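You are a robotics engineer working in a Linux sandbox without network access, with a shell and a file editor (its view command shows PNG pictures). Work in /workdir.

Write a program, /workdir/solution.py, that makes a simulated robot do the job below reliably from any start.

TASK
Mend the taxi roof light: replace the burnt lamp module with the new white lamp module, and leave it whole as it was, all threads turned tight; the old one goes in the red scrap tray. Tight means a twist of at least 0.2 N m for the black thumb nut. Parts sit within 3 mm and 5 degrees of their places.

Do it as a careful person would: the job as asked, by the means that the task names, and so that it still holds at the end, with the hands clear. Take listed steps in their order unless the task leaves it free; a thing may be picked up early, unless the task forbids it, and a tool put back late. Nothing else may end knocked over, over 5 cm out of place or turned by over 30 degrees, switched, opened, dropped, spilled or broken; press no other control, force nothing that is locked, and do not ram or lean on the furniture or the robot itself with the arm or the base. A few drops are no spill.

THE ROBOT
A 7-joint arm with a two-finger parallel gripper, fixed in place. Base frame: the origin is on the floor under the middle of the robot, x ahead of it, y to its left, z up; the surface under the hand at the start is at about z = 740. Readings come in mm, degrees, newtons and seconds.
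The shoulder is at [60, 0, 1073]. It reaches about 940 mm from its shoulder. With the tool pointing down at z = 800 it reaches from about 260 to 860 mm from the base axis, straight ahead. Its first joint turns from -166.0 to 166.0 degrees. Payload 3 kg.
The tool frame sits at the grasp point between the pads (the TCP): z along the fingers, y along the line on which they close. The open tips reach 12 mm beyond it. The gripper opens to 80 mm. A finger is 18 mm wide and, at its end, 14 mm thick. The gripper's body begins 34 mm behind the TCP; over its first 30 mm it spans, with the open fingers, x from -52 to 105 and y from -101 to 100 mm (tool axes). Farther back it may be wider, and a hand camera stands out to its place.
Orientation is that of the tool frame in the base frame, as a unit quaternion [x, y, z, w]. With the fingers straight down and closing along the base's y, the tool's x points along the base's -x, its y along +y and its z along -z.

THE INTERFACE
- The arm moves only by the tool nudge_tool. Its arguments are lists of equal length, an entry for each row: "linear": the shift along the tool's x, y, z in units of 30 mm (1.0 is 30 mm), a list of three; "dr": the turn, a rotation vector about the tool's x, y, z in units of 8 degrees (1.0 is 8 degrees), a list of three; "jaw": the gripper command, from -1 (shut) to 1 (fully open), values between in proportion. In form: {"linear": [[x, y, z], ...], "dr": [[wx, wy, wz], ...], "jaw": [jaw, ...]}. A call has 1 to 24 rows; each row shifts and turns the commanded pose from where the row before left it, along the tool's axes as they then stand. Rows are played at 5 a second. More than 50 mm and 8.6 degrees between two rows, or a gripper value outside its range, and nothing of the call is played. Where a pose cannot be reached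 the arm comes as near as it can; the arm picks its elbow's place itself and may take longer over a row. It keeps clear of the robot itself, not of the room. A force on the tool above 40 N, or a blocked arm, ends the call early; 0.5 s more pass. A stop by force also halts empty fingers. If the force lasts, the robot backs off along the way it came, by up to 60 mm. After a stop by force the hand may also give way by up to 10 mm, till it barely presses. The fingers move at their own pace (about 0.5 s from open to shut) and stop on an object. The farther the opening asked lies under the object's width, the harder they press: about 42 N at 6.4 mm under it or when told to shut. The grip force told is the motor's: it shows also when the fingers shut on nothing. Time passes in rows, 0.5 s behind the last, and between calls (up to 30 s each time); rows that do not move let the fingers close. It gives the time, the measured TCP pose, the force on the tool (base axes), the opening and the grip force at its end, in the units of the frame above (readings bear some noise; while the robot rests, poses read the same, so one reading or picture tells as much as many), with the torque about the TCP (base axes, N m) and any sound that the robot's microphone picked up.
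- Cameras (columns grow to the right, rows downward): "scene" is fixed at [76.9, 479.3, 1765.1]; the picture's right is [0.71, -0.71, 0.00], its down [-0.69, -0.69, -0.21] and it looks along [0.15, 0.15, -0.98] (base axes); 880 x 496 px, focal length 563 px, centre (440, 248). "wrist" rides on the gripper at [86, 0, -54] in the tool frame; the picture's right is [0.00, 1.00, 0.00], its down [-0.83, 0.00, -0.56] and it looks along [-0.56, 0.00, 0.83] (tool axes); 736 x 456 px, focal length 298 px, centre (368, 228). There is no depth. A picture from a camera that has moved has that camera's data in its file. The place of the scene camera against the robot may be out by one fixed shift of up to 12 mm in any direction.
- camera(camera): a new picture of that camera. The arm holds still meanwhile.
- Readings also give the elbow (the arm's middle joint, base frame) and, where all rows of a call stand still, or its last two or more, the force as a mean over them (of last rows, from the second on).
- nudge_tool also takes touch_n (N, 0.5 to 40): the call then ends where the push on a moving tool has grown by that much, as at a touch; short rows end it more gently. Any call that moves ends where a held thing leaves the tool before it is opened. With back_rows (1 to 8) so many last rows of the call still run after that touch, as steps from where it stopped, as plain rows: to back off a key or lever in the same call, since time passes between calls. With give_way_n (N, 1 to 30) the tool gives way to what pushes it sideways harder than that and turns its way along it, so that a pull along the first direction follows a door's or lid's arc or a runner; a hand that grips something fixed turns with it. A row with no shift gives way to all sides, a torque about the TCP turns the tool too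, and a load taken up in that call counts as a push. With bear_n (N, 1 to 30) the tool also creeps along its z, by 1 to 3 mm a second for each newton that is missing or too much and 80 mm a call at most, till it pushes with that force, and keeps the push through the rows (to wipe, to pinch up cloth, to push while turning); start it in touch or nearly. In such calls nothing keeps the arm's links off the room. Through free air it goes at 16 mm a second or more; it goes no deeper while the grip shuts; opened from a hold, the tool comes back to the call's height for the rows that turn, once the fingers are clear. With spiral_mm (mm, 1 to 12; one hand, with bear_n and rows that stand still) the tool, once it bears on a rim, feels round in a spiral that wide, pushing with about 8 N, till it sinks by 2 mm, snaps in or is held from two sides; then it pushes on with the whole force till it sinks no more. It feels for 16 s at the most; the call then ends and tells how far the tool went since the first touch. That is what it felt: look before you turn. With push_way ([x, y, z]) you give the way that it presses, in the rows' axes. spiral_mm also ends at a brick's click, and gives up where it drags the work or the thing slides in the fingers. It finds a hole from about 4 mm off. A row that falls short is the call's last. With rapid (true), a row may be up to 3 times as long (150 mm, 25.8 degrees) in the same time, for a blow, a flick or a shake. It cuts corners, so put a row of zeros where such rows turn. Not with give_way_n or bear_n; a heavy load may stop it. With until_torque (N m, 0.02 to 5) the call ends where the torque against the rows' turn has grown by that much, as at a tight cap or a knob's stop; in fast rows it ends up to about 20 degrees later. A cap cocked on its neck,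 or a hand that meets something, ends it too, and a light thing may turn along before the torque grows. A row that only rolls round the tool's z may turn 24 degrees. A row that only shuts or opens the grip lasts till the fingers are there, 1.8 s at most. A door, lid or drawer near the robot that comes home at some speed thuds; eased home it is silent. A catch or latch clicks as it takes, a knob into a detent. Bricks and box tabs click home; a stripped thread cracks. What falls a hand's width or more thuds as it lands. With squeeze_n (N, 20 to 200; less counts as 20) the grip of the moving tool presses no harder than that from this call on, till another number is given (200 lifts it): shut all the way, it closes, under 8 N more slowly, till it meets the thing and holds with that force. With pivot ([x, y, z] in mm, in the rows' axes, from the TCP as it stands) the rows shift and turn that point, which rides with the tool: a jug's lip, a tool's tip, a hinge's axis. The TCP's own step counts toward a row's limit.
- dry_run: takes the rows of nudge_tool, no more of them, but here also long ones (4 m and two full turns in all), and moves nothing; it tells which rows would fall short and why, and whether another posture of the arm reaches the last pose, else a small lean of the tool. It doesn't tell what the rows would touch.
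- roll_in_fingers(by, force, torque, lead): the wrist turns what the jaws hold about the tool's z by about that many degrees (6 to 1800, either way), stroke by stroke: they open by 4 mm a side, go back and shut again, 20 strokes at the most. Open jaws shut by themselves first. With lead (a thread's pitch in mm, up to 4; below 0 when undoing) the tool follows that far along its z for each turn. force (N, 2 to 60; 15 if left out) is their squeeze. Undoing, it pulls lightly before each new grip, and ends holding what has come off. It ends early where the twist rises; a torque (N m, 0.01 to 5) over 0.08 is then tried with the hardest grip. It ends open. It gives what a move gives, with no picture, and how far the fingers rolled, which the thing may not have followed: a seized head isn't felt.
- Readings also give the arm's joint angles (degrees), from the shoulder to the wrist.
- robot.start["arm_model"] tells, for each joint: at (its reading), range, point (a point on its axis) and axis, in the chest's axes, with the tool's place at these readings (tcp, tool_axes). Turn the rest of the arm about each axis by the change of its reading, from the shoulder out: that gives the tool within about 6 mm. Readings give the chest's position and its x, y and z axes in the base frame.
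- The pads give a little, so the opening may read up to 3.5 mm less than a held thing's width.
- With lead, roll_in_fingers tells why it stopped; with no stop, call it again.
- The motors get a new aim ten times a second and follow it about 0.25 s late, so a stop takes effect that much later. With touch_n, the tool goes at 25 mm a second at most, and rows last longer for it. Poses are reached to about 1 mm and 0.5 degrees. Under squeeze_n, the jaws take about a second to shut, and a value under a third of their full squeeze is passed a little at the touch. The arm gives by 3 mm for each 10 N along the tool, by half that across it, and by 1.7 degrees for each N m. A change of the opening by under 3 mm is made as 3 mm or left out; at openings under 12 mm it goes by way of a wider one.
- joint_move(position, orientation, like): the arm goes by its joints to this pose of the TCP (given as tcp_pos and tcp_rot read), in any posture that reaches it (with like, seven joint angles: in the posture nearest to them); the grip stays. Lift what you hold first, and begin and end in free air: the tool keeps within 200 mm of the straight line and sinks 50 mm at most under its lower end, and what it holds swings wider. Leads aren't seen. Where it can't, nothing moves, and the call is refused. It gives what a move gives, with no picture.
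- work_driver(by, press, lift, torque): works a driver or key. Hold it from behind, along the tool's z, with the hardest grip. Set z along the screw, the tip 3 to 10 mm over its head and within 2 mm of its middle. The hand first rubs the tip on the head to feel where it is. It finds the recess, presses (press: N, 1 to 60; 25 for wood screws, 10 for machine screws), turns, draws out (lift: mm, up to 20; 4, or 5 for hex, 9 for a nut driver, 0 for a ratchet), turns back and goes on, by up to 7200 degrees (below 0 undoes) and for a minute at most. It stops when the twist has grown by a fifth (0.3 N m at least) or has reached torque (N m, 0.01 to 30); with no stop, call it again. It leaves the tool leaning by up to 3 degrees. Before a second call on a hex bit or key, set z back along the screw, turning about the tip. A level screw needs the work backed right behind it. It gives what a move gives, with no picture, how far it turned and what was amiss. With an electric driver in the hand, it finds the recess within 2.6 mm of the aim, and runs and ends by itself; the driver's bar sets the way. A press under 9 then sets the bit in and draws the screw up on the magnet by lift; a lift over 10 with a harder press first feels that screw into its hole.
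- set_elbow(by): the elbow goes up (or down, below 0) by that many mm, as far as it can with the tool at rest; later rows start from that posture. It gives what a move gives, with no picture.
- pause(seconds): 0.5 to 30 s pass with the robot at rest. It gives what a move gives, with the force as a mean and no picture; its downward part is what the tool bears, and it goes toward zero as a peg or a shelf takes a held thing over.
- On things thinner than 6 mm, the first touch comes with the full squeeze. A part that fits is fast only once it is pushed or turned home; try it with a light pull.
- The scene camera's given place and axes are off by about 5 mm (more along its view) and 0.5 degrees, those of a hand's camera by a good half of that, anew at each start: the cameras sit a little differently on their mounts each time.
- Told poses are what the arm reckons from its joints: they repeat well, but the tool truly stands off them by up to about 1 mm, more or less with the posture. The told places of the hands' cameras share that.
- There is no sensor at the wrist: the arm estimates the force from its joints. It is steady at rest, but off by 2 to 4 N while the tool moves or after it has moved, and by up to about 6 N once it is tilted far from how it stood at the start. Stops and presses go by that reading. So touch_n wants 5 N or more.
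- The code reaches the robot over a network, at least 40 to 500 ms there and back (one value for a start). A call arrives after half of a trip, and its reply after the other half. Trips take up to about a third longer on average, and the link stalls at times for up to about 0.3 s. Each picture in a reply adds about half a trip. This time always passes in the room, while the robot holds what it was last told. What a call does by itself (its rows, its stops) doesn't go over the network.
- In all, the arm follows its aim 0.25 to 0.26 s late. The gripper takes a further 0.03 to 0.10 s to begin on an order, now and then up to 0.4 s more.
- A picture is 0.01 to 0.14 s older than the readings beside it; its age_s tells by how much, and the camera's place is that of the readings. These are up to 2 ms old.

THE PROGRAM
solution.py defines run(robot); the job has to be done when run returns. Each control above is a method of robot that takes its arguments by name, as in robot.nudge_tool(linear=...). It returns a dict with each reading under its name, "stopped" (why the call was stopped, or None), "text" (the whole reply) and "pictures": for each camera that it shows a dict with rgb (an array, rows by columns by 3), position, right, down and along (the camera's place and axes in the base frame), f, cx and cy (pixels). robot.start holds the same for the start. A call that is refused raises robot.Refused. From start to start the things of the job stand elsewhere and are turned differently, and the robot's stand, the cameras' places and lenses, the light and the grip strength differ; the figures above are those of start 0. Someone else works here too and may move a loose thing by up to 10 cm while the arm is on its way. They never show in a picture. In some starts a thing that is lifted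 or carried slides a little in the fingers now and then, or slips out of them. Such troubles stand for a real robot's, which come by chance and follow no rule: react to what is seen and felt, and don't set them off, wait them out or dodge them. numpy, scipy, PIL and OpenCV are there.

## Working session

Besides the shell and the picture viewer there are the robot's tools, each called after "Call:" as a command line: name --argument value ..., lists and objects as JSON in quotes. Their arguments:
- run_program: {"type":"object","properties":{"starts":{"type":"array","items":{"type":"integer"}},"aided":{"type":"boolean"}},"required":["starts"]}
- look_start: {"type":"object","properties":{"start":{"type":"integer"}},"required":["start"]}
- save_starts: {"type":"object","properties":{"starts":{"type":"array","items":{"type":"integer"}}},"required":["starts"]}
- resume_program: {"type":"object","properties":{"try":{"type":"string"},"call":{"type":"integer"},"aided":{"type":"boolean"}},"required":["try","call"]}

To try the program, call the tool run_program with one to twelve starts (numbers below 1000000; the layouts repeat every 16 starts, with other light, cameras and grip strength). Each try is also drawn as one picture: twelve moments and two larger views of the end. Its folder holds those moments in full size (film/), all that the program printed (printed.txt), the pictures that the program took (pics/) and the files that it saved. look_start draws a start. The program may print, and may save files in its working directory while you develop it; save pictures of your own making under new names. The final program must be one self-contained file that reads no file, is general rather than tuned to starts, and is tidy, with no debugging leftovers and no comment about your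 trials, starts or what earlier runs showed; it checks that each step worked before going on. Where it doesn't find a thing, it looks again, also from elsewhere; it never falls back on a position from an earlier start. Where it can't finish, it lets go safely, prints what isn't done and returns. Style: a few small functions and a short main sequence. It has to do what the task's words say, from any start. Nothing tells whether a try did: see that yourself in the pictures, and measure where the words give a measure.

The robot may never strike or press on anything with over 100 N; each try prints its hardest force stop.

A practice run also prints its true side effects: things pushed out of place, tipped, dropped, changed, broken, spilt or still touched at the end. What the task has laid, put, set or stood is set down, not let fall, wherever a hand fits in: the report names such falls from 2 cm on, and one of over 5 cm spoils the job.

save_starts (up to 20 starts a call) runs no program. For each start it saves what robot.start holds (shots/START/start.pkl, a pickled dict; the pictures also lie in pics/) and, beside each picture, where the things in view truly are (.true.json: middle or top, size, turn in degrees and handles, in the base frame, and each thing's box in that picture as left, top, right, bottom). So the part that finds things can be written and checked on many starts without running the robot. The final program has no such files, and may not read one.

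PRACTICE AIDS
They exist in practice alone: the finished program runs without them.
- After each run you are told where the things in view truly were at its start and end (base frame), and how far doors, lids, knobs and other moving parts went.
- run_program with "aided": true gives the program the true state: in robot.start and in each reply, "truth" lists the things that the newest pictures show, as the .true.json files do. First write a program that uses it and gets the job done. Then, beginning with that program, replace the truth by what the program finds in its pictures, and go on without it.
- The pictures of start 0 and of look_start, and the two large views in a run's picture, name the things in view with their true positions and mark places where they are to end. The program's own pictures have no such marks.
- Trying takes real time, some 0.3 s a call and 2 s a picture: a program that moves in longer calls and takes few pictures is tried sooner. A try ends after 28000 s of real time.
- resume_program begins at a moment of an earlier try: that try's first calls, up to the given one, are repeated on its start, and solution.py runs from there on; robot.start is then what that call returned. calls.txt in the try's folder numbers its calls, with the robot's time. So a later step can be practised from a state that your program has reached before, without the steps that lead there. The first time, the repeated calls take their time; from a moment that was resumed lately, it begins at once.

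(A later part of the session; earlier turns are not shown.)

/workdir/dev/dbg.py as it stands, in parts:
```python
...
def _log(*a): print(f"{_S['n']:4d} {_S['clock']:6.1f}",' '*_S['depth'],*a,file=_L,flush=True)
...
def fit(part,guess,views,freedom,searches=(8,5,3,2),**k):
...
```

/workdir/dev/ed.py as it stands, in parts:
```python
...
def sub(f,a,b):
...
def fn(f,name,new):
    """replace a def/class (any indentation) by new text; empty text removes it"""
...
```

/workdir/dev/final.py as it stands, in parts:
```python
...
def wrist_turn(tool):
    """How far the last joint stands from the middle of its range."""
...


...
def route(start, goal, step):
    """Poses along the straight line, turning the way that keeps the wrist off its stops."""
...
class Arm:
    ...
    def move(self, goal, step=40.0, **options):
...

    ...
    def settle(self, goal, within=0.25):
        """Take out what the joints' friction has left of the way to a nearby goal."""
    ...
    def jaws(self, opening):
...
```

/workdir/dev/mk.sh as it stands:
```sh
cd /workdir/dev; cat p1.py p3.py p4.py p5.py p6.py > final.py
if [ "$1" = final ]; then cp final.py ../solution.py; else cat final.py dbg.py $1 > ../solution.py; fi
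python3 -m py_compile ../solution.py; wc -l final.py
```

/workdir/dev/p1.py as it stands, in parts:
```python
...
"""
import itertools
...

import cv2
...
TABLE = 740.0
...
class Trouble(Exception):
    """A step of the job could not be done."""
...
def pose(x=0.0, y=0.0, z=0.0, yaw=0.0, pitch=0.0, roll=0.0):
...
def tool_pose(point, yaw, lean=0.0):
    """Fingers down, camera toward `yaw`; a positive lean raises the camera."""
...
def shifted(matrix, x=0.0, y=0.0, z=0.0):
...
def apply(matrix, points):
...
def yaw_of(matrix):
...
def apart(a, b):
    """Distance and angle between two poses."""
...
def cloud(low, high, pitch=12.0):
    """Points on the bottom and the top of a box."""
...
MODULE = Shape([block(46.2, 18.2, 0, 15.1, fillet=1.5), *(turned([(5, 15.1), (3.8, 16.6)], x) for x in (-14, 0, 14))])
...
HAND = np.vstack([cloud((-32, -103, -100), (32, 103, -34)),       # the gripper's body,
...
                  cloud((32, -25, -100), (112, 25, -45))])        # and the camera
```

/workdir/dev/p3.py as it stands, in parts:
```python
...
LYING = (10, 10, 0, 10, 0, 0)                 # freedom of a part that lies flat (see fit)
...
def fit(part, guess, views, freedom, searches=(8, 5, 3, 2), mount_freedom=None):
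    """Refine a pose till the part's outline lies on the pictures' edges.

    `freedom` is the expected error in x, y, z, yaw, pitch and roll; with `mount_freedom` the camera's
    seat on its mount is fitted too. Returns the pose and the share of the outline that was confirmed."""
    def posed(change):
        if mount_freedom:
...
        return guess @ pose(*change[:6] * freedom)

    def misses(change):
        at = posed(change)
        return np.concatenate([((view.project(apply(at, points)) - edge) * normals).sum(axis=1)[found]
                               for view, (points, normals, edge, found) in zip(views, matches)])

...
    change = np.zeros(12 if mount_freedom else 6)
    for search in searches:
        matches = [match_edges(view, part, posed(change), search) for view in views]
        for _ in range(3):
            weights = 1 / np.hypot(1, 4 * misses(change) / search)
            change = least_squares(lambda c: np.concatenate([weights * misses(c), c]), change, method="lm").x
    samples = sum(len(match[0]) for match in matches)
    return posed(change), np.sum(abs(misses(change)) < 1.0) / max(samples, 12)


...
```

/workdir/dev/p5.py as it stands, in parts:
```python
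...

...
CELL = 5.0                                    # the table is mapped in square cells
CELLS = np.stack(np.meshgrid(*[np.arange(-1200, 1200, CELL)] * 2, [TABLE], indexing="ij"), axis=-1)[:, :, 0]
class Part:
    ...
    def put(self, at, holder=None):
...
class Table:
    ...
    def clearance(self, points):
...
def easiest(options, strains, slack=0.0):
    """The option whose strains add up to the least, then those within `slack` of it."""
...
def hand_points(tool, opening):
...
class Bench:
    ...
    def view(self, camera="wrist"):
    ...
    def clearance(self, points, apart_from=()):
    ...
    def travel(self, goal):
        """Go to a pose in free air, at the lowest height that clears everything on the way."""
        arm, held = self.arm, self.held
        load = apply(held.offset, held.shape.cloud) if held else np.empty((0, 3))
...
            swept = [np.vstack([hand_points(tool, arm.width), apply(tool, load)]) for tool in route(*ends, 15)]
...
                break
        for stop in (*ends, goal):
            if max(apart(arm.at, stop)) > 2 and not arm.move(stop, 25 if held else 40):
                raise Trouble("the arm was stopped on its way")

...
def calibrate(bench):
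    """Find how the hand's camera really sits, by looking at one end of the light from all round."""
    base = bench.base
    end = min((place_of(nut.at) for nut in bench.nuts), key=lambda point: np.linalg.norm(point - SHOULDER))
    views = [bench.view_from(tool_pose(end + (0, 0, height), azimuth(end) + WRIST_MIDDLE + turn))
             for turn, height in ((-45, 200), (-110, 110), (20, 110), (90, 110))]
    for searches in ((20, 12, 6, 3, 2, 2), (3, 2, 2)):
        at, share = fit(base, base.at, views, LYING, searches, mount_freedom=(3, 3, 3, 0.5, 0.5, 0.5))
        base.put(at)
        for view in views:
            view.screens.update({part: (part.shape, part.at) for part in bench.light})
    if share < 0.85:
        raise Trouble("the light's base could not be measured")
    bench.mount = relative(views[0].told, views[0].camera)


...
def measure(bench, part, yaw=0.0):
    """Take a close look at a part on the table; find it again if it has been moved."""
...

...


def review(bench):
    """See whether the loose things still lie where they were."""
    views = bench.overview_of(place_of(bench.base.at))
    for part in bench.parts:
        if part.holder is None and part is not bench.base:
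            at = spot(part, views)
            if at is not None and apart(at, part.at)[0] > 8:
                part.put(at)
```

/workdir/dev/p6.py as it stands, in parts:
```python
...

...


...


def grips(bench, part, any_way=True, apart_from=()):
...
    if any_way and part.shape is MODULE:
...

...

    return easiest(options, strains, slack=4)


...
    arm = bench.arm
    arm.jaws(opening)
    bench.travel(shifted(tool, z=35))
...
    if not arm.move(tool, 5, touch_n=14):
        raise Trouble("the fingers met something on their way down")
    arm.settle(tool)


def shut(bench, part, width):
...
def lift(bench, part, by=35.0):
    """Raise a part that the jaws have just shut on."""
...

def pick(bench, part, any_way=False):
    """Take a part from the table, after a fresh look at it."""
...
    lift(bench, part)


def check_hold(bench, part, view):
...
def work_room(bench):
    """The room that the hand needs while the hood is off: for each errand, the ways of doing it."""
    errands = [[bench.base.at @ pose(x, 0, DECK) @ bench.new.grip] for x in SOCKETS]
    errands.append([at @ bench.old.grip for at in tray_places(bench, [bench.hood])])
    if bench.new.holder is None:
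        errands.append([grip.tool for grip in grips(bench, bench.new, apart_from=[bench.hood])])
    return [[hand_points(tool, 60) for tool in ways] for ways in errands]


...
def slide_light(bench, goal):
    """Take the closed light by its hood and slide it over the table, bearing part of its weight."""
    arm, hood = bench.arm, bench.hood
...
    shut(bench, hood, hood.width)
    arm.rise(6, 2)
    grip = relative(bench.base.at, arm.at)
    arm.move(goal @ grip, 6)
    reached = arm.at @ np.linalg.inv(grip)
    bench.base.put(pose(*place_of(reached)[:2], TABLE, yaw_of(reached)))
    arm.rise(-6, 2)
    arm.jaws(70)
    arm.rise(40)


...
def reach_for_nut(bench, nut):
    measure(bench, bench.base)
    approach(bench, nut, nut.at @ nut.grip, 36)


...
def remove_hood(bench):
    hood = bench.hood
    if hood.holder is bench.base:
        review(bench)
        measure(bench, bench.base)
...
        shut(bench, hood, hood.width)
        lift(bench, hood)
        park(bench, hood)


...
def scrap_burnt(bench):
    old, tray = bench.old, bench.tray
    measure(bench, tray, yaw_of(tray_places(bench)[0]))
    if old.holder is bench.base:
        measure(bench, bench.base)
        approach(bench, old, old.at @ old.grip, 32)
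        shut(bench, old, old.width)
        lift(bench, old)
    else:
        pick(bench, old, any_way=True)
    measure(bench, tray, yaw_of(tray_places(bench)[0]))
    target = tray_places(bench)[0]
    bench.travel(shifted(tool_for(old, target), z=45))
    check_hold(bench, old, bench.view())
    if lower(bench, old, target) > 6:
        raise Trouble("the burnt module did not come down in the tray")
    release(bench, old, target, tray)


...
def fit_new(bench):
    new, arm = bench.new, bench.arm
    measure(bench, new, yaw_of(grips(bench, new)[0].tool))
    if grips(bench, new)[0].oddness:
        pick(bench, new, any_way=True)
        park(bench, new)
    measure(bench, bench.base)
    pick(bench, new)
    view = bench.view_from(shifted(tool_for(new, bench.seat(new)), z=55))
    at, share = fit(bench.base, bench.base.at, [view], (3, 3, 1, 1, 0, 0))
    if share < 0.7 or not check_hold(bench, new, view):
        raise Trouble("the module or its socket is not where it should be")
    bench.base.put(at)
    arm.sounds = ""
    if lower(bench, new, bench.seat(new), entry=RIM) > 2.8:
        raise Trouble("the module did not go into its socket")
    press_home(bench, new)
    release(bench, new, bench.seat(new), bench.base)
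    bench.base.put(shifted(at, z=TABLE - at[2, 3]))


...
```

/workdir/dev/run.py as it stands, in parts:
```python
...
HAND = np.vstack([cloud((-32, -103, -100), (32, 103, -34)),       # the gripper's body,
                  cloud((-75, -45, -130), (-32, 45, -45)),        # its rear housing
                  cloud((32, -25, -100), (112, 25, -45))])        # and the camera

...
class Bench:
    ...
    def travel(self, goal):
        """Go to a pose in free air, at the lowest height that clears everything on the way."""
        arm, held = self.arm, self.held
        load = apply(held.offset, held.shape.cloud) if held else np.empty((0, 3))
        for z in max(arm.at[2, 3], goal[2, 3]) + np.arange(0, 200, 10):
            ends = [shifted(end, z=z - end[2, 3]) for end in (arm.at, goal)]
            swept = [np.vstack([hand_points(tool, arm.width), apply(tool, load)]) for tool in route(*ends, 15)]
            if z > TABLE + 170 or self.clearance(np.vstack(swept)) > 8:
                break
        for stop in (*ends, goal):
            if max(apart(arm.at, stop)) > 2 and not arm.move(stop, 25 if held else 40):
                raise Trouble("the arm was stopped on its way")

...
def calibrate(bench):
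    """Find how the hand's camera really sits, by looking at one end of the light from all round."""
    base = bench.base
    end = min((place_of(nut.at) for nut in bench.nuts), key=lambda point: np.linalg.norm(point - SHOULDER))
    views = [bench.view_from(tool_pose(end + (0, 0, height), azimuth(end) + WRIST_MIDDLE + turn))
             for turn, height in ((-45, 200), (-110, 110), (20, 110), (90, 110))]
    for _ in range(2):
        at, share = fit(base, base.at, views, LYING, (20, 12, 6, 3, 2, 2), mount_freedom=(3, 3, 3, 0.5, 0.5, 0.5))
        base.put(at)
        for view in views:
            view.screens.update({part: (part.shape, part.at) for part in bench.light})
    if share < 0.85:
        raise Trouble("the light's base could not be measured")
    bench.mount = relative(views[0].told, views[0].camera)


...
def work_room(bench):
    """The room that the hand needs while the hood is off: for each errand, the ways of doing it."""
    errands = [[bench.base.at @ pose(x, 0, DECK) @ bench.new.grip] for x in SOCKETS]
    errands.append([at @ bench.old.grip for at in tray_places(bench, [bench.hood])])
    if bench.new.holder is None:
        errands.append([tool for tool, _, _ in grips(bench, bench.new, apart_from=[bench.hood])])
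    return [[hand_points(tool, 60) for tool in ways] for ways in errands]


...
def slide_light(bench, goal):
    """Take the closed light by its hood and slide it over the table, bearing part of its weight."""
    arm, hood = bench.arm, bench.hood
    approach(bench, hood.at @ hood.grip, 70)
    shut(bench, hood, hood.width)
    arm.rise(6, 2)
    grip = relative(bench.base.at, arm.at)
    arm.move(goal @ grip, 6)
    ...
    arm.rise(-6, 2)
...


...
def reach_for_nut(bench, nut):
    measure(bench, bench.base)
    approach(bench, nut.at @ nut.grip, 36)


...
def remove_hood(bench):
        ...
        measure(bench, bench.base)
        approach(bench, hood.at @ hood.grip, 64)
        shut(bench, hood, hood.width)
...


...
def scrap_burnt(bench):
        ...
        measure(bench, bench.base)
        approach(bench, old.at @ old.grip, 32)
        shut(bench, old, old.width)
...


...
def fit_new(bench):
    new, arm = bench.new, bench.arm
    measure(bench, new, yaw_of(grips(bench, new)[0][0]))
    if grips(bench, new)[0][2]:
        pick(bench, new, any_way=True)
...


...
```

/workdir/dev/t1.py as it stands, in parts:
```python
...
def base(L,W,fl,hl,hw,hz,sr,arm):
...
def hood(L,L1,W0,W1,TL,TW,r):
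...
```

View /workdir/dev/m.png

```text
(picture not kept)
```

```bash
cd /workdir/dev; nproc; cat > e1.py <<'EOF'
from ed import *
sub('p1','import itertools\n','import itertools\nfrom collections import namedtuple\n')
sub('p1','''                  cloud((-75, -45, -130), (-32, 45, -45)),        # its rear housing
''','''                  cloud((-52, -45, -64), (-32, 45, -34)),
                  cloud((-75, -45, -130), (-32, 45, -64)),        # its rear housing
''')
sub('p5','''        for z in max(arm.at[2, 3], goal[2, 3]) + np.arange(0, 200, 10):
            ends = [shifted(end, z=z - end[2, 3]) for end in (arm.at, goal)]
            swept = [np.vstack([hand_points(tool, arm.width), apply(tool, load)]) for tool in route(*ends, 15)]
            if z > TABLE + 170 or self.clearance(np.vstack(swept)) > 8:
''','''        for z in np.arange(min(max(arm.at[2, 3], goal[2, 3]), CEILING), CEILING + 10, 10):
            ends = [shifted(end, z=max(z - end[2, 3], 0)) for end in (arm.at, goal)]
            swept = [np.vstack([hand_points(tool, arm.width), apply(tool, load)]) for tool in route(*ends, 15)]
            if self.clearance(np.vstack(swept)) > 8:
''')
sub('p5','''CELL = 5.0 ''','''CEILING = TABLE + 180                         # the hand is over everything at this height
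CELL = 5.0 ''')
sub('p5','''    for _ in range(2):
        at, share = fit(base, base.at, views, LYING, (20, 12, 6, 3, 2, 2), mount''','''    for searches in ((20, 12, 6, 3, 2, 2), (8, 5, 3, 2, 2)):
        at, share = fit(base, base.at, views, LYING, searches, mount''')
sub('p3','''            for view in views:
                view.camera = view.told @ pose(*change[6:] * mount_freedom)
''','''            for view, camera in zip(views, cameras):
                view.camera = camera @ pose(*change[6:] * mount_freedom)
''')
sub('p3','''    change = np.zeros(12 if''','''    cameras = [view.camera for view in views]
    change = np.zeros(12 if''')
sub('p5','(8, 5, 3, 2, 2)):','(3, 2, 2)):')
sub('p6','''def grips(bench''','''Grip = namedtuple("Grip", "tool hold width oddness")     # the tool's pose, and the same in the held part's frame


def grips(bench''')
fn('p6','grips','''
def far_grips(part):
    """Grips on a module with more reach: by its sides or ends, leaning, off its middle or askew."""
    for lean, turn, off, skew in itertools.product((0, 10, -10, 18, -18, 24, -24, 32, 40), range(0, 360, 90), (0, 1), (0, -18, 18)):
        width, spare = (45.5, 8) if turn % 180 else (part.width, 16)
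        pinch = pose(yaw=turn) @ pose(-np.sign(lean) * off * spare, 0, 12)
        hand = tool_pose((0, 0, 0), 0, lean) @ pose(z=-7)
        yield Grip(part.at @ pinch @ pose(yaw=skew) @ hand, pinch @ hand, width, 1 + abs(lean) / 5 + 8 * off + abs(skew))


def grips(bench, part, any_way=True, apart_from=()):
    """The easiest grips on a part where it lies."""
    holds = [pose(yaw=turn) @ part.grip for turn in range(0, 360, 360 if part is bench.hood else part.period)]
    options = [Grip(part.at @ hold, hold, part.width, 0) for hold in holds]
    if any_way and part.shape is MODULE:
        options += far_grips(part)

    def strains(grip):
        yield grip.oddness + abs(wrist_turn(grip.tool)) / 1000
        yield from bench.strains(grip.tool, grip.width + 16, [part, *apart_from], spare_reach=20)

    return easiest(options, strains, slack=4)
''')
fn('p6','approach','''
def approach(bench, part, tool, opening):
    """Bring the open fingers down around a part, after a last look that it is still there."""
    arm = bench.arm
    arm.jaws(opening)
    bench.travel(shifted(tool, z=35))
    confirm(part.holder or part, bench.view())
    if not arm.move(tool, 5, touch_n=14):
        raise Trouble("the fingers met something on their way down")
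    arm.settle(tool)
''')
sub('p5','''def review(bench):''','''def confirm(part, view):
    at, share = fit(part, part.at, [view], LYING, (8, 5, 3, 2))
    if share < 0.4 or max(apart(at, part.at)) > 4:
        raise Trouble(f"the {part.name} is no longer where it was")


def review(bench):''')
fn('p6','pick','''
def pick(bench, part, any_way=False):
    """Take a part from the table, after a fresh look at it."""
    measure(bench, part, yaw_of(grips(bench, part)[0].tool))
    grip = grips(bench, part, any_way)[0]
    approach(bench, part, grip.tool, grip.width + 20)
    shut(bench, part, grip.width)
    part.put(grip.tool @ np.linalg.inv(grip.hold))
    lift(bench, part)
''')
sub('p6','[tool for tool, _, _ in grips(','[grip.tool for grip in grips(')
sub('p6','approach(bench, hood.at @ hood.grip, 70)','approach(bench, hood, hood.at @ hood.grip, 70)')
sub('p6','approach(bench, hood.at @ hood.grip, 64)','approach(bench, hood, hood.at @ hood.grip, 64)')
sub('p6','approach(bench, nut.at @','approach(bench, nut, nut.at @')
sub('p6','approach(bench, old.at @','approach(bench, old, old.at @')
sub('p6','yaw_of(grips(bench, new)[0][0])','yaw_of(grips(bench, new)[0].tool)')
sub('p6','grips(bench, new)[0][2]','grips(bench, new)[0].oddness')
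EOF
python3 e1.py; cat >> dbg.py <<'EOF'
if 'confirm' in globals():
    _confirm=confirm
    def confirm(part,view):
        _log('confirm',part.name)
        try: _confirm(part,view)
        except Trouble as e: _log('!! (ignored)',e)
EOF
sh mk.sh
```

```text
2
1109 final.py
```

Call:
run_program --starts '[0,1,2,3,4,5,7,8,9,10,11,13]' --aided true

```text
start 0: the program ran to its end; ended at 1227 s after 635 calls; force stops 0; side effects: none; picture: runs/014_start0/film.png
truly, at the start (base frame, mm): roof light base middle [207.0, 703.0, 756.0], turned -93.0 degrees; yellow taxi hood middle [207.0, 703.0, 789.0], turned -93.0 degrees; white lamp module middle [1.0, 820.0, 747.0], turned -173.0 degrees; black thumb nut middle [214.0, 841.0, 767.0], turned -93.0 degrees; black thumb nut middle [201.0, 565.0, 767.0], turned -93.0 degrees; red scrap tray top [488.0, 562.0, 744.0], turned -37.0 degrees; red arrow face middle [578.0, 359.0, 758.0], turned 45.0 degrees; red scrap tray middle [488.0, 562.0, 757.0], turned -37.0 degrees
truly, at the end (base frame, mm): roof light base middle [207.0, 703.0, 756.0], turned -92.0 degrees; yellow taxi hood middle [207.0, 703.0, 789.0], turned -92.0 degrees; black thumb nut middle [212.0, 841.0, 767.0], turned -65.0 degrees; black thumb nut middle [202.0, 565.0, 767.0], turned 11.0 degrees; burnt lamp module middle [487.0, 562.0, 751.0], turned -126.0 degrees; red scrap tray top [488.0, 562.0, 744.0], turned -37.0 degrees
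fit_new: the jaws did not get hold of the new module
refit_nut: the nut did not go onto its stud
refit_nut: the nut did not go onto its stud
The light is mended.

start 1: the program ran to its end; ended at 1755 s after 639 calls; force stops 0; side effects: none; picture: runs/014_start1/film.png
truly, at the start (base frame, mm): roof light base middle [290.0, 710.0, 756.0], turned -19.0 degrees; yellow taxi hood middle [290.0, 710.0, 789.0], turned -19.0 degrees; white lamp module middle [70.0, 694.0, 747.0], turned 172.0 degrees; black thumb nut middle [160.0, 756.0, 767.0], turned -19.0 degrees; black thumb nut middle [420.0, 664.0, 767.0], turned -19.0 degrees; red scrap tray top [567.0, 582.0, 744.0], turned -72.0 degrees; red scrap tray middle [567.0, 582.0, 757.0], turned -72.0 degrees
truly, at the end (base frame, mm): roof light base middle [290.0, 708.0, 756.0], turned -19.0 degrees; yellow taxi hood middle [289.0, 708.0, 789.0], turned -19.0 degrees; black thumb nut middle [160.0, 753.0, 767.0], turned 72.0 degrees; black thumb nut middle [420.0, 663.0, 767.0], turned 123.0 degrees; burnt lamp module middle [570.0, 582.0, 751.0], turned -72.0 degrees; red scrap tray top [567.0, 582.0, 744.0], turned -72.0 degrees
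fit_new: the module did not go into its socket
refit_nut: a nut does not get tight
The light is mended.

start 2: the program ran to its end; ended at 128 s after 91 calls; force stops 0; side effects: none; picture: runs/014_start2/film.png
truly, at the start (base frame, mm): roof light base middle [168.0, 688.0, 756.0], turned 9.0 degrees; yellow taxi hood middle [168.0, 688.0, 789.0], turned 9.0 degrees; white lamp module middle [79.0, 823.0, 747.0], turned 55.0 degrees; black thumb nut middle [31.0, 666.0, 767.0], turned 9.0 degrees; black thumb nut middle [304.0, 710.0, 767.0], turned 9.0 degrees; red scrap tray top [455.0, 541.0, 744.0], turned 170.0 degrees
truly, at the end (base frame, mm): roof light base middle [168.0, 688.0, 756.0], turned 9.0 degrees; yellow taxi hood middle [168.0, 688.0, 789.0], turned 9.0 degrees; white lamp module middle [79.0, 823.0, 747.0], turned 55.0 degrees; black thumb nut middle [31.0, 666.0, 767.0], turned 9.0 degrees; black thumb nut middle [304.0, 710.0, 767.0], turned 9.0 degrees; red scrap tray top [455.0, 541.0, 744.0], turned 170.0 degrees
survey: the light's base could not be measured
survey: the light's base could not be measured
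survey: the light's base could not be measured
survey: the light's base could not be measured
Not done: survey, bring light near, remove nut, remove nut, remove hood, find burnt, scrap burnt, fit new, refit hood, refit nut, refit nut, return light, withdraw

start 3: the program ran to its end; ended at 1423 s after 719 calls; force stops 0; side effects: none; picture: runs/014_start3/film.png
truly, at the start (base frame, mm): roof light base middle [295.0, 689.0, 756.0], turned -93.0 degrees; yellow taxi hood middle [295.0, 689.0, 789.0], turned -93.0 degrees; white lamp module middle [123.0, 806.0, 747.0], turned 110.0 degrees; black thumb nut middle [302.0, 827.0, 767.0], turned -93.0 degrees; black thumb nut middle [289.0, 551.0, 767.0], turned -93.0 degrees; red scrap tray top [441.0, 525.0, 744.0], turned -44.0 degrees
truly, at the end (base frame, mm): roof light base middle [295.0, 677.0, 756.0], turned -93.0 degrees; yellow taxi hood middle [295.0, 677.0, 789.0], turned -93.0 degrees; black thumb nut middle [301.0, 815.0, 767.0], turned 11.0 degrees; black thumb nut middle [288.0, 539.0, 767.0], turned -61.0 degrees; burnt lamp module middle [443.0, 527.0, 751.0], turned -44.0 degrees; red scrap tray top [441.0, 525.0, 744.0], turned -44.0 degrees; red scrap tray middle [441.0, 525.0, 757.0], turned -44.0 degrees
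remove_nut: the hood is nowhere to be seen
remove_nut: the hood is nowhere to be seen
refit_hood: the hood did not go over the studs
refit_nut: the hood is nowhere to be seen
return_light: the light did not slide to its place
The light is mended.

start 4: the program ran to its end; ended at 1483 s after 677 calls; force stops 0; side effects: none; picture: runs/014_start4/film.png
truly, at the start (base frame, mm): roof light base middle [269.0, 692.0, 756.0], turned -42.0 degrees; yellow taxi hood middle [269.0, 692.0, 789.0], turned -42.0 degrees; white lamp module middle [202.0, 605.0, 747.0], turned -54.0 degrees; black thumb nut middle [167.0, 784.0, 767.0], turned -42.0 degrees; black thumb nut middle [371.0, 599.0, 767.0], turned -42.0 degrees; red scrap tray top [528.0, 515.0, 744.0], turned -117.0 degrees
truly, at the end (base frame, mm): roof light base middle [269.0, 692.0, 756.0], turned -43.0 degrees; yellow taxi hood middle [268.0, 692.0, 789.0], turned -42.0 degrees; black thumb nut middle [167.0, 786.0, 767.0], turned 47.0 degrees; black thumb nut middle [370.0, 599.0, 767.0], turned 99.0 degrees; burnt lamp module middle [527.0, 516.0, 751.0], turned -118.0 degrees; red scrap tray top [528.0, 515.0, 744.0], turned -117.0 degrees
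fit_new: the module did not go into its socket
fit_new: the module did not go into its socket
fit_new: the module did not go into its socket
The light is mended.

start 5: the program ran to its end; ended at 193 s after 137 calls; force stops 0; side effects: none; picture: runs/014_start5/film.png
truly, at the start (base frame, mm): roof light base middle [337.0, 616.0, 756.0], turned -30.0 degrees; yellow taxi hood middle [337.0, 616.0, 789.0], turned -30.0 degrees; white lamp module middle [66.0, 595.0, 747.0], turned -34.0 degrees; black thumb nut middle [218.0, 684.0, 767.0], turned -30.0 degrees; black thumb nut middle [457.0, 548.0, 767.0], turned -30.0 degrees; red scrap tray top [472.0, 330.0, 744.0], turned 63.0 degrees; red scrap tray middle [472.0, 330.0, 757.0], turned 63.0 degrees; roof light leaflet middle [593.0, 674.0, 873.0], turned -48.0 degrees
truly, at the end (base frame, mm): roof light base middle [337.0, 616.0, 756.0], turned -30.0 degrees; yellow taxi hood middle [337.0, 616.0, 789.0], turned -30.0 degrees; white lamp module middle [66.0, 595.0, 747.0], turned -34.0 degrees; black thumb nut middle [218.0, 684.0, 767.0], turned -30.0 degrees; black thumb nut middle [457.0, 548.0, 767.0], turned -30.0 degrees; roof light leaflet middle [593.0, 674.0, 873.0], turned -48.0 degrees
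bring_light_near: the light's base could not be measured
bring_light_near: the light's base could not be measured
bring_light_near: the light's base could not be measured
bring_light_near: the light's base could not be measured
Not done: bring light near, remove nut, remove nut, remove hood, find burnt, scrap burnt, fit new, refit hood, refit nut, refit nut, return light, withdraw

start 7: the program ran to its end; ended at 111 s after 91 calls; force stops 0; side effects: none; picture: runs/014_start7/film.png
truly, at the start (base frame, mm): roof light base middle [254.0, 698.0, 756.0], turned -44.0 degrees; yellow taxi hood middle [254.0, 698.0, 789.0], turned -44.0 degrees; white lamp module middle [114.0, 653.0, 747.0], turned -173.0 degrees; black thumb nut middle [155.0, 793.0, 767.0], turned -44.0 degrees; black thumb nut middle [353.0, 602.0, 767.0], turned -44.0 degrees; red scrap tray top [487.0, 580.0, 744.0], turned -35.0 degrees; red arrow face middle [613.0, 323.0, 758.0], turned 45.0 degrees
truly, at the end (base frame, mm): roof light base middle [254.0, 698.0, 756.0], turned -44.0 degrees; yellow taxi hood middle [254.0, 698.0, 789.0], turned -44.0 degrees; white lamp module middle [114.0, 653.0, 747.0], turned -173.0 degrees; black thumb nut middle [155.0, 793.0, 767.0], turned -44.0 degrees; black thumb nut middle [353.0, 602.0, 767.0], turned -44.0 degrees; red scrap tray middle [487.0, 580.0, 757.0], turned -35.0 degrees; roof light leaflet middle [539.0, 856.0, 873.0], turned -55.0 degrees; red arrow face middle [613.0, 323.0, 758.0], turned 45.0 degrees
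survey: the light's base could not be measured
survey: the light's base could not be measured
survey: the light's base could not be measured
survey: the light's base could not be measured
Not done: survey, bring light near, remove nut, remove nut, remove hood, find burnt, scrap burnt, fit new, refit hood, refit nut, refit nut, return light, withdraw

start 8: the program ran to its end; ended at 1127 s after 542 calls; force stops 0; side effects: none; picture: runs/014_start8/film.png
truly, at the start (base frame, mm): roof light base middle [343.0, 631.0, 756.0], turned -83.0 degrees; yellow taxi hood middle [343.0, 631.0, 789.0], turned -83.0 degrees; white lamp module middle [101.0, 646.0, 747.0], turned -127.0 degrees; black thumb nut middle [327.0, 768.0, 767.0], turned -83.0 degrees; black thumb nut middle [358.0, 494.0, 767.0], turned -83.0 degrees; red scrap tray top [566.0, 496.0, 744.0], turned -36.0 degrees
truly, at the end (base frame, mm): roof light base middle [344.0, 632.0, 756.0], turned -84.0 degrees; yellow taxi hood middle [343.0, 632.0, 789.0], turned -84.0 degrees; black thumb nut middle [328.0, 769.0, 767.0], turned -15.0 degrees; black thumb nut middle [359.0, 495.0, 767.0], turned -13.0 degrees; burnt lamp module middle [566.0, 498.0, 751.0], turned -126.0 degrees; red scrap tray top [566.0, 496.0, 744.0], turned -36.0 degrees
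fit_new: the module or its socket is not where it should be
The light is mended.

start 9: the program ran to its end; ended at 310 s after 238 calls; force stops 0; side effects: none; picture: runs/014_start9/film.png
truly, at the start (base frame, mm): roof light base middle [400.0, 602.0, 756.0], turned -91.0 degrees; yellow taxi hood middle [400.0, 602.0, 789.0], turned -91.0 degrees; white lamp module middle [263.0, 811.0, 747.0], turned -75.0 degrees; black thumb nut middle [403.0, 740.0, 767.0], turned -91.0 degrees; black thumb nut middle [397.0, 464.0, 767.0], turned -91.0 degrees; red scrap tray top [510.0, 328.0, 744.0], turned -37.0 degrees
truly, at the end (base frame, mm): roof light base middle [372.0, 556.0, 756.0], turned -91.0 degrees; yellow taxi hood middle [372.0, 556.0, 789.0], turned -91.0 degrees; white lamp module middle [263.0, 811.0, 747.0], turned -75.0 degrees; black thumb nut middle [375.0, 694.0, 767.0], turned -91.0 degrees; black thumb nut middle [369.0, 418.0, 767.0], turned -91.0 degrees; red scrap tray top [510.0, 328.0, 744.0], turned -37.0 degrees; red scrap tray middle [510.0, 328.0, 757.0], turned -37.0 degrees; roof light leaflet middle [661.0, 745.0, 873.0], turned -46.0 degrees
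bring_light_near: the light's base could not be measured
bring_light_near: the light's base could not be measured
bring_light_near: the light's base could not be measured
bring_light_near: the light's base could not be measured
Not done: bring light near, remove nut, remove nut, remove hood, find burnt, scrap burnt, fit new, refit hood, refit nut, refit nut, return light, withdraw

start 10: the program ran to its end; ended at 3131 s after 968 calls; force stops 0; side effects: none; picture: runs/014_start10/film.png
truly, at the start (base frame, mm): roof light base middle [235.0, 703.0, 756.0], turned -50.0 degrees; yellow taxi hood middle [235.0, 703.0, 789.0], turned -50.0 degrees; white lamp module middle [64.0, 659.0, 747.0], turned -114.0 degrees; black thumb nut middle [146.0, 809.0, 767.0], turned -50.0 degrees; black thumb nut middle [324.0, 598.0, 767.0], turned -50.0 degrees; red scrap tray top [520.0, 602.0, 744.0], turned -76.0 degrees
truly, at the end (base frame, mm): roof light base middle [235.0, 703.0, 756.0], turned -50.0 degrees; yellow taxi hood middle [236.0, 703.0, 789.0], turned -50.0 degrees; black thumb nut middle [147.0, 809.0, 767.0], turned 75.0 degrees; black thumb nut middle [323.0, 597.0, 767.0], turned 73.0 degrees; burnt lamp module middle [519.0, 600.0, 751.0], turned -166.0 degrees; red scrap tray top [521.0, 602.0, 744.0], turned -76.0 degrees
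fit_new: the module did not go into its socket
refit_nut: a nut does not get tight
refit_nut: the nut did not go onto its stud
refit_nut: a nut does not get tight
refit_nut: a nut does not get tight
The light is mended.

start 11: the program ran to its end; ended at 1102 s after 541 calls; force stops 0; side effects: none; picture: runs/014_start11/film.png
truly, at the start (base frame, mm): roof light base middle [104.0, 574.0, 756.0], turned -50.0 degrees; yellow taxi hood middle [104.0, 574.0, 789.0], turned -50.0 degrees; white lamp module middle [242.0, 559.0, 747.0], turned -18.0 degrees; black thumb nut middle [15.0, 679.0, 767.0], turned -50.0 degrees; black thumb nut middle [193.0, 469.0, 767.0], turned -50.0 degrees; red scrap tray top [405.0, 461.0, 744.0], turned 19.0 degrees
truly, at the end (base frame, mm): roof light base middle [105.0, 574.0, 756.0], turned -50.0 degrees; yellow taxi hood middle [105.0, 574.0, 789.0], turned -50.0 degrees; black thumb nut middle [16.0, 680.0, 767.0], turned 56.0 degrees; black thumb nut middle [193.0, 468.0, 767.0], turned 23.0 degrees; burnt lamp module middle [404.0, 461.0, 751.0], turned -71.0 degrees; red scrap tray top [405.0, 461.0, 744.0], turned 19.0 degrees; red scrap tray middle [405.0, 461.0, 757.0], turned 19.0 degrees
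fit_new: the module did not go into its socket
The light is mended.

start 13: the program ran to its end; ended at 772 s after 432 calls; force stops 0; side effects: none; picture: runs/014_start13/film.png
truly, at the start (base frame, mm): roof light base middle [294.0, 689.0, 756.0], turned -4.0 degrees; yellow taxi hood middle [294.0, 689.0, 789.0], turned -4.0 degrees; white lamp module middle [181.0, 840.0, 747.0], turned -81.0 degrees; black thumb nut middle [156.0, 699.0, 767.0], turned -4.0 degrees; black thumb nut middle [432.0, 679.0, 767.0], turned -4.0 degrees; red scrap tray top [533.0, 576.0, 744.0], turned 162.0 degrees; red scrap tray middle [533.0, 576.0, 757.0], turned 162.0 degrees
truly, at the end (base frame, mm): roof light base middle [294.0, 674.0, 756.0], turned -4.0 degrees; yellow taxi hood middle [328.0, 511.0, 775.0], turned -14.0 degrees; white lamp module middle [230.0, 679.0, 762.0], turned -4.0 degrees; white lamp module middle [11.0, 737.0, 747.0], turned -4.0 degrees; white lamp module middle [358.0, 670.0, 762.0], turned -4.0 degrees; black thumb nut middle [87.0, 734.0, 748.0], turned 176.0 degrees; black thumb nut middle [523.0, 450.0, 748.0], turned 140.0 degrees; burnt lamp module middle [533.0, 577.0, 751.0], turned -107.0 degrees; red scrap tray top [533.0, 576.0, 744.0], turned 162.0 degrees
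fit_new: the module did not go into its socket
fit_new: the module did not go into its socket
fit_new: the module did not go into its socket
fit_new: the module did not go into its socket
Not done: fit new, refit hood, refit nut, refit nut, return light, withdraw
```

```bash
cd /workdir/runs; for s in 0 1 2 3 4 5 7 8 9 10 11 13; do echo "== $s"; grep -A2 -m1 "calibrate" 014_start$s/log.txt | grep fit | sed 's/.*fit light.s base//; s/v \[[0-9, ]*\]//' | cut -c1-150; echo -n "base shares: "; grep "fit light's base" 014_start$s/log.txt | awk '{printf "%s ", $6}' | cut -c1-200; echo; done
```

```text
== 0
 0.93 d [-0.24  2.71  0.    0.09  0.    0.  ]  truth-est [0.9 0.2 0. ] -0.5 tilt 0
 0.94 d [-0.01 -0.06  0.    0.02  0.    0.  ]  truth-est [0.9 0.2 0. ] -0.5 tilt 0
base shares: 0.93 0.94 0.94 0.00 0.96 0.96 0.00 0.90 1.00 0.88 0.00 0.91 0.91 0.98 0.90 0.99 0.93 0.95 0.95 0.92 0.00 0.96 0.95 0.95 1.00 0.88 0.00 0.95 

== 1
 0.99 d [2.12 0.7  0.   0.09 0.   0.  ]  truth-est [-0.1  0.5  0. ] 0.3 tilt 0
 0.98 d [ 0.05 -0.09  0.    0.04  0.    0.  ]  truth-est [-0.2  0.6  0. ] 0.2 tilt 0
base shares: 0.99 0.98 1.00 1.00 0.00 0.96 1.00 0.97 0.00 0.97 0.96 0.97 0.97 0.99 0.97 0.98 0.96 0.98 0.98 0.00 0.99 0.00 0.98 1.00 1.00 1.00 

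== 2
 0.52 d [-8.67  2.76  0.    1.55  0.    0.  ]  truth-est [ 1.  -3.3  0. ] -1.6 tilt 0
 0.57 d [ 0.31  0.07  0.   -0.09  0.    0.  ]  truth-est [ 0.8 -3.5  0. ] -1.6 tilt 0
base shares: 0.52 0.57 0.51 0.56 0.49 0.54 0.51 0.54 

== 3
 0.98 d [ 1.33 -1.68  0.    0.12  0.    0.  ]  truth-est [-0.4 -0.1  0. ] -0.1 tilt 0
 0.99 d [ 0.    0.04  0.   -0.02  0.    0.  ]  truth-est [-0.4 -0.1  0. ] -0.1 tilt 0
base shares: 0.98 0.99 0.83 0.00 0.72 0.77 0.00 0.67 0.67 0.74 1.00 0.88 0.00 0.83 0.83 0.97 0.82 0.99 0.88 0.77 0.85 0.83 0.00 0.81 0.69 0.77 1.00 0.75 0.00 0.69 0.82 0.00 0.71 0.00 0.79 

== 4
 0.89 d [ 6.16  2.61  0.   -0.35  0.    0.  ]  truth-est [-0.6 -0.2  0. ] 0.6 tilt 0
 1.00 d [ 0.47  0.04  0.   -0.    0.    0.  ]  truth-est [-1.   0.1  0. ] 0.6 tilt 0
base shares: 0.89 1.00 0.94 1.00 0.93 0.84 0.00 0.82 1.00 0.79 1.00 0.92 0.91 0.88 0.86 0.98 0.84 1.00 0.82 0.97 0.77 0.99 0.87 0.87 0.71 0.00 0.87 0.83 1.00 0.89 1.00 0.99 

== 5
 0.85 d [-2.17 -0.58  0.    0.81  0.    0.  ]  truth-est [0.4 2.1 0. ] -0.9 tilt 0
 0.96 d [-0.57 -0.11  0.    0.14  0.    0.  ]  truth-est [1. 2. 0.] -1.0 tilt 0
base shares: 0.85 0.96 0.61 0.60 0.63 0.62 0.63 0.65 0.63 0.60 0.63 0.63 0.65 0.63 

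== 7
 0.67 d [ 3.84 -1.76  0.   -0.76  0.    0.  ]  truth-est [-0.5 -3.   0. ] 0.4 tilt 0
 0.76 d [ 0.27  0.32  0.   -0.13  0.    0.  ]  truth-est [-0.9 -3.   0. ] 0.6 tilt 0
base shares: 0.67 0.76 0.78 0.82 0.74 0.74 0.72 0.73 

== 8
 1.00 d [ 0.57 -0.37  0.   -0.45  0.    0.  ]  truth-est [ 0.2 -0.   0. ] 0.5 tilt 0
 1.00 d [-0.01  0.13  0.   -0.05  0.    0.  ]  truth-est [ 0.1 -0.   0. ] 0.6 tilt 0
base shares: 1.00 1.00 1.00 0.00 1.00 1.00 0.00 0.99 1.00 0.96 0.00 0.96 0.95 0.97 0.94 0.96 0.94 1.00 0.96 0.98 0.97 0.00 0.99 0.99 1.00 0.98 0.00 0.99 

== 9
 0.97 d [-4.7   0.32  0.   -0.03  0.    0.  ]  truth-est [ 2.  -0.5  0. ] -0.4 tilt 0
 0.97 d [-0.38  0.14  0.   -0.04  0.    0.  ]  truth-est [ 1.8 -0.9  0. ] -0.4 tilt 0
base shares: 0.97 0.97 0.81 0.00 0.62 0.60 0.57 0.60 0.57 0.62 0.59 0.61 0.73 0.00 0.63 0.58 0.56 0.52 0.58 0.59 

== 10
 0.97 d [-3.99  0.59  0.    0.41  0.    0.  ]  truth-est [ 0.5 -0.1  0. ] -0.0 tilt 0
 0.97 d [ 0.01  0.06  0.   -0.02  0.    0.  ]  truth-est [ 0.4 -0.1  0. ] 0.0 tilt 0
base shares: 0.97 0.97 0.98 1.00 1.00 0.99 0.00 0.95 1.00 0.97 0.90 0.86 0.91 0.78 0.91 0.98 0.90 0.98 0.89 0.86 0.85 0.00 0.97 0.00 0.89 0.96 0.99 1.00 0.91 1.00 0.97 1.00 0.99 0.95 1.00 

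== 11
 1.00 d [-0.14 -0.88  0.    0.07  0.    0.  ]  truth-est [-0.8 -0.5  0. ] -0.4 tilt 0
 1.00 d [ 0.01  0.13  0.   -0.06  0.    0.  ]  truth-est [-0.9 -0.6  0. ] -0.3 tilt 0
base shares: 1.00 1.00 1.00 1.00 0.00 0.99 1.00 0.97 0.00 0.92 0.94 0.91 0.96 0.95 0.96 0.96 0.93 0.95 0.99 0.00 0.97 0.98 1.00 1.00 

== 13
 0.88 d [2.06 3.61 0.   0.2  0.   0.  ]  truth-est [-0.9  0.7  0. ] 0.1 tilt 0
 0.88 d [0.39 0.04 0.   0.03 0.   0.  ]  truth-est [-1.3  0.7  0. ] 0.1 tilt 0
base shares: 0.88 0.88 0.97 0.00 0.95 0.96 0.00 0.95 0.99 0.94 0.00 0.88 0.86 0.68 0.85 0.92 0.83 0.95 0.85 0.94 0.87 0.91 
```

```bash
cd /workdir/dev; cat vt.py; ls ../runs/014_start2/pics | head -24
```

```text
import sys,pickle,glob,time
np.set_printoptions(precision=2,suppress=True,linewidth=200)
def draw(view,items,size=(480,360),pad=12):
    P=[]
    for part,at in items:
        pts,n,e,f=match_edges(view,part,at,2); px=view.project(apply(at,pts)); P.append((px,f&(np.linalg.norm(px-e,axis=1)<1)))
    allp=np.vstack([p[0] for p in P])
    if len(allp)==0: allp=np.array([[0,0],[736,456]])
    lo=allp.min(0)-pad; hi=allp.max(0)+pad; s=min(size[0]/(hi-lo)[0],size[1]/(hi-lo)[1]); o=np.array(size)/2-s*(lo+hi)/2
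    im=cv2.warpAffine(view.image[:,:,::-1].clip(0,255).astype(np.uint8),np.array([[s,0,o[0]],[0,s,o[1]]]),size,flags=cv2.INTER_CUBIC)
    for px,ok in P:
        for p,k in zip(px*s+o,ok): cv2.circle(im,(int(p[0]*8),int(p[1]*8)),8,(0,255,0) if k else (255,0,255),-1,cv2.LINE_AA,3)
    return im
def sheet(ims,cols,f='/workdir/dev/m.png'):
    ims=list(ims)
    while len(ims)%cols: ims.append(ims[0]*0)
    cv2.imwrite(f,np.vstack([np.hstack(ims[k:k+cols]) for k in range(0,len(ims),cols)]))
def six(T): return np.r_[T[:3,3],Rotation.from_matrix(T[:3,:3]).as_euler('ZYX',degrees=True)]
def data(s):
    D=pickle.load(open(glob.glob(f'/workdir/runs/01[12]_start{s}/D.pkl')[0],'rb'))
    return D,{t['name']:t for d in D for t in d['truth'] if 'centre' in t}
000_scene.json
000_scene.png
000_wrist.json
000_wrist.png
001_scene.json
001_scene.png
003_wrist.json
003_wrist.png
004_scene.json
004_scene.png
006_wrist.json
006_wrist.png
007_scene.json
007_scene.png
009_wrist.json
009_wrist.png
010_scene.json
010_scene.png
012_wrist.json
012_wrist.png
016_wrist.json
016_wrist.png
019_wrist.json
019_wrist.png
```

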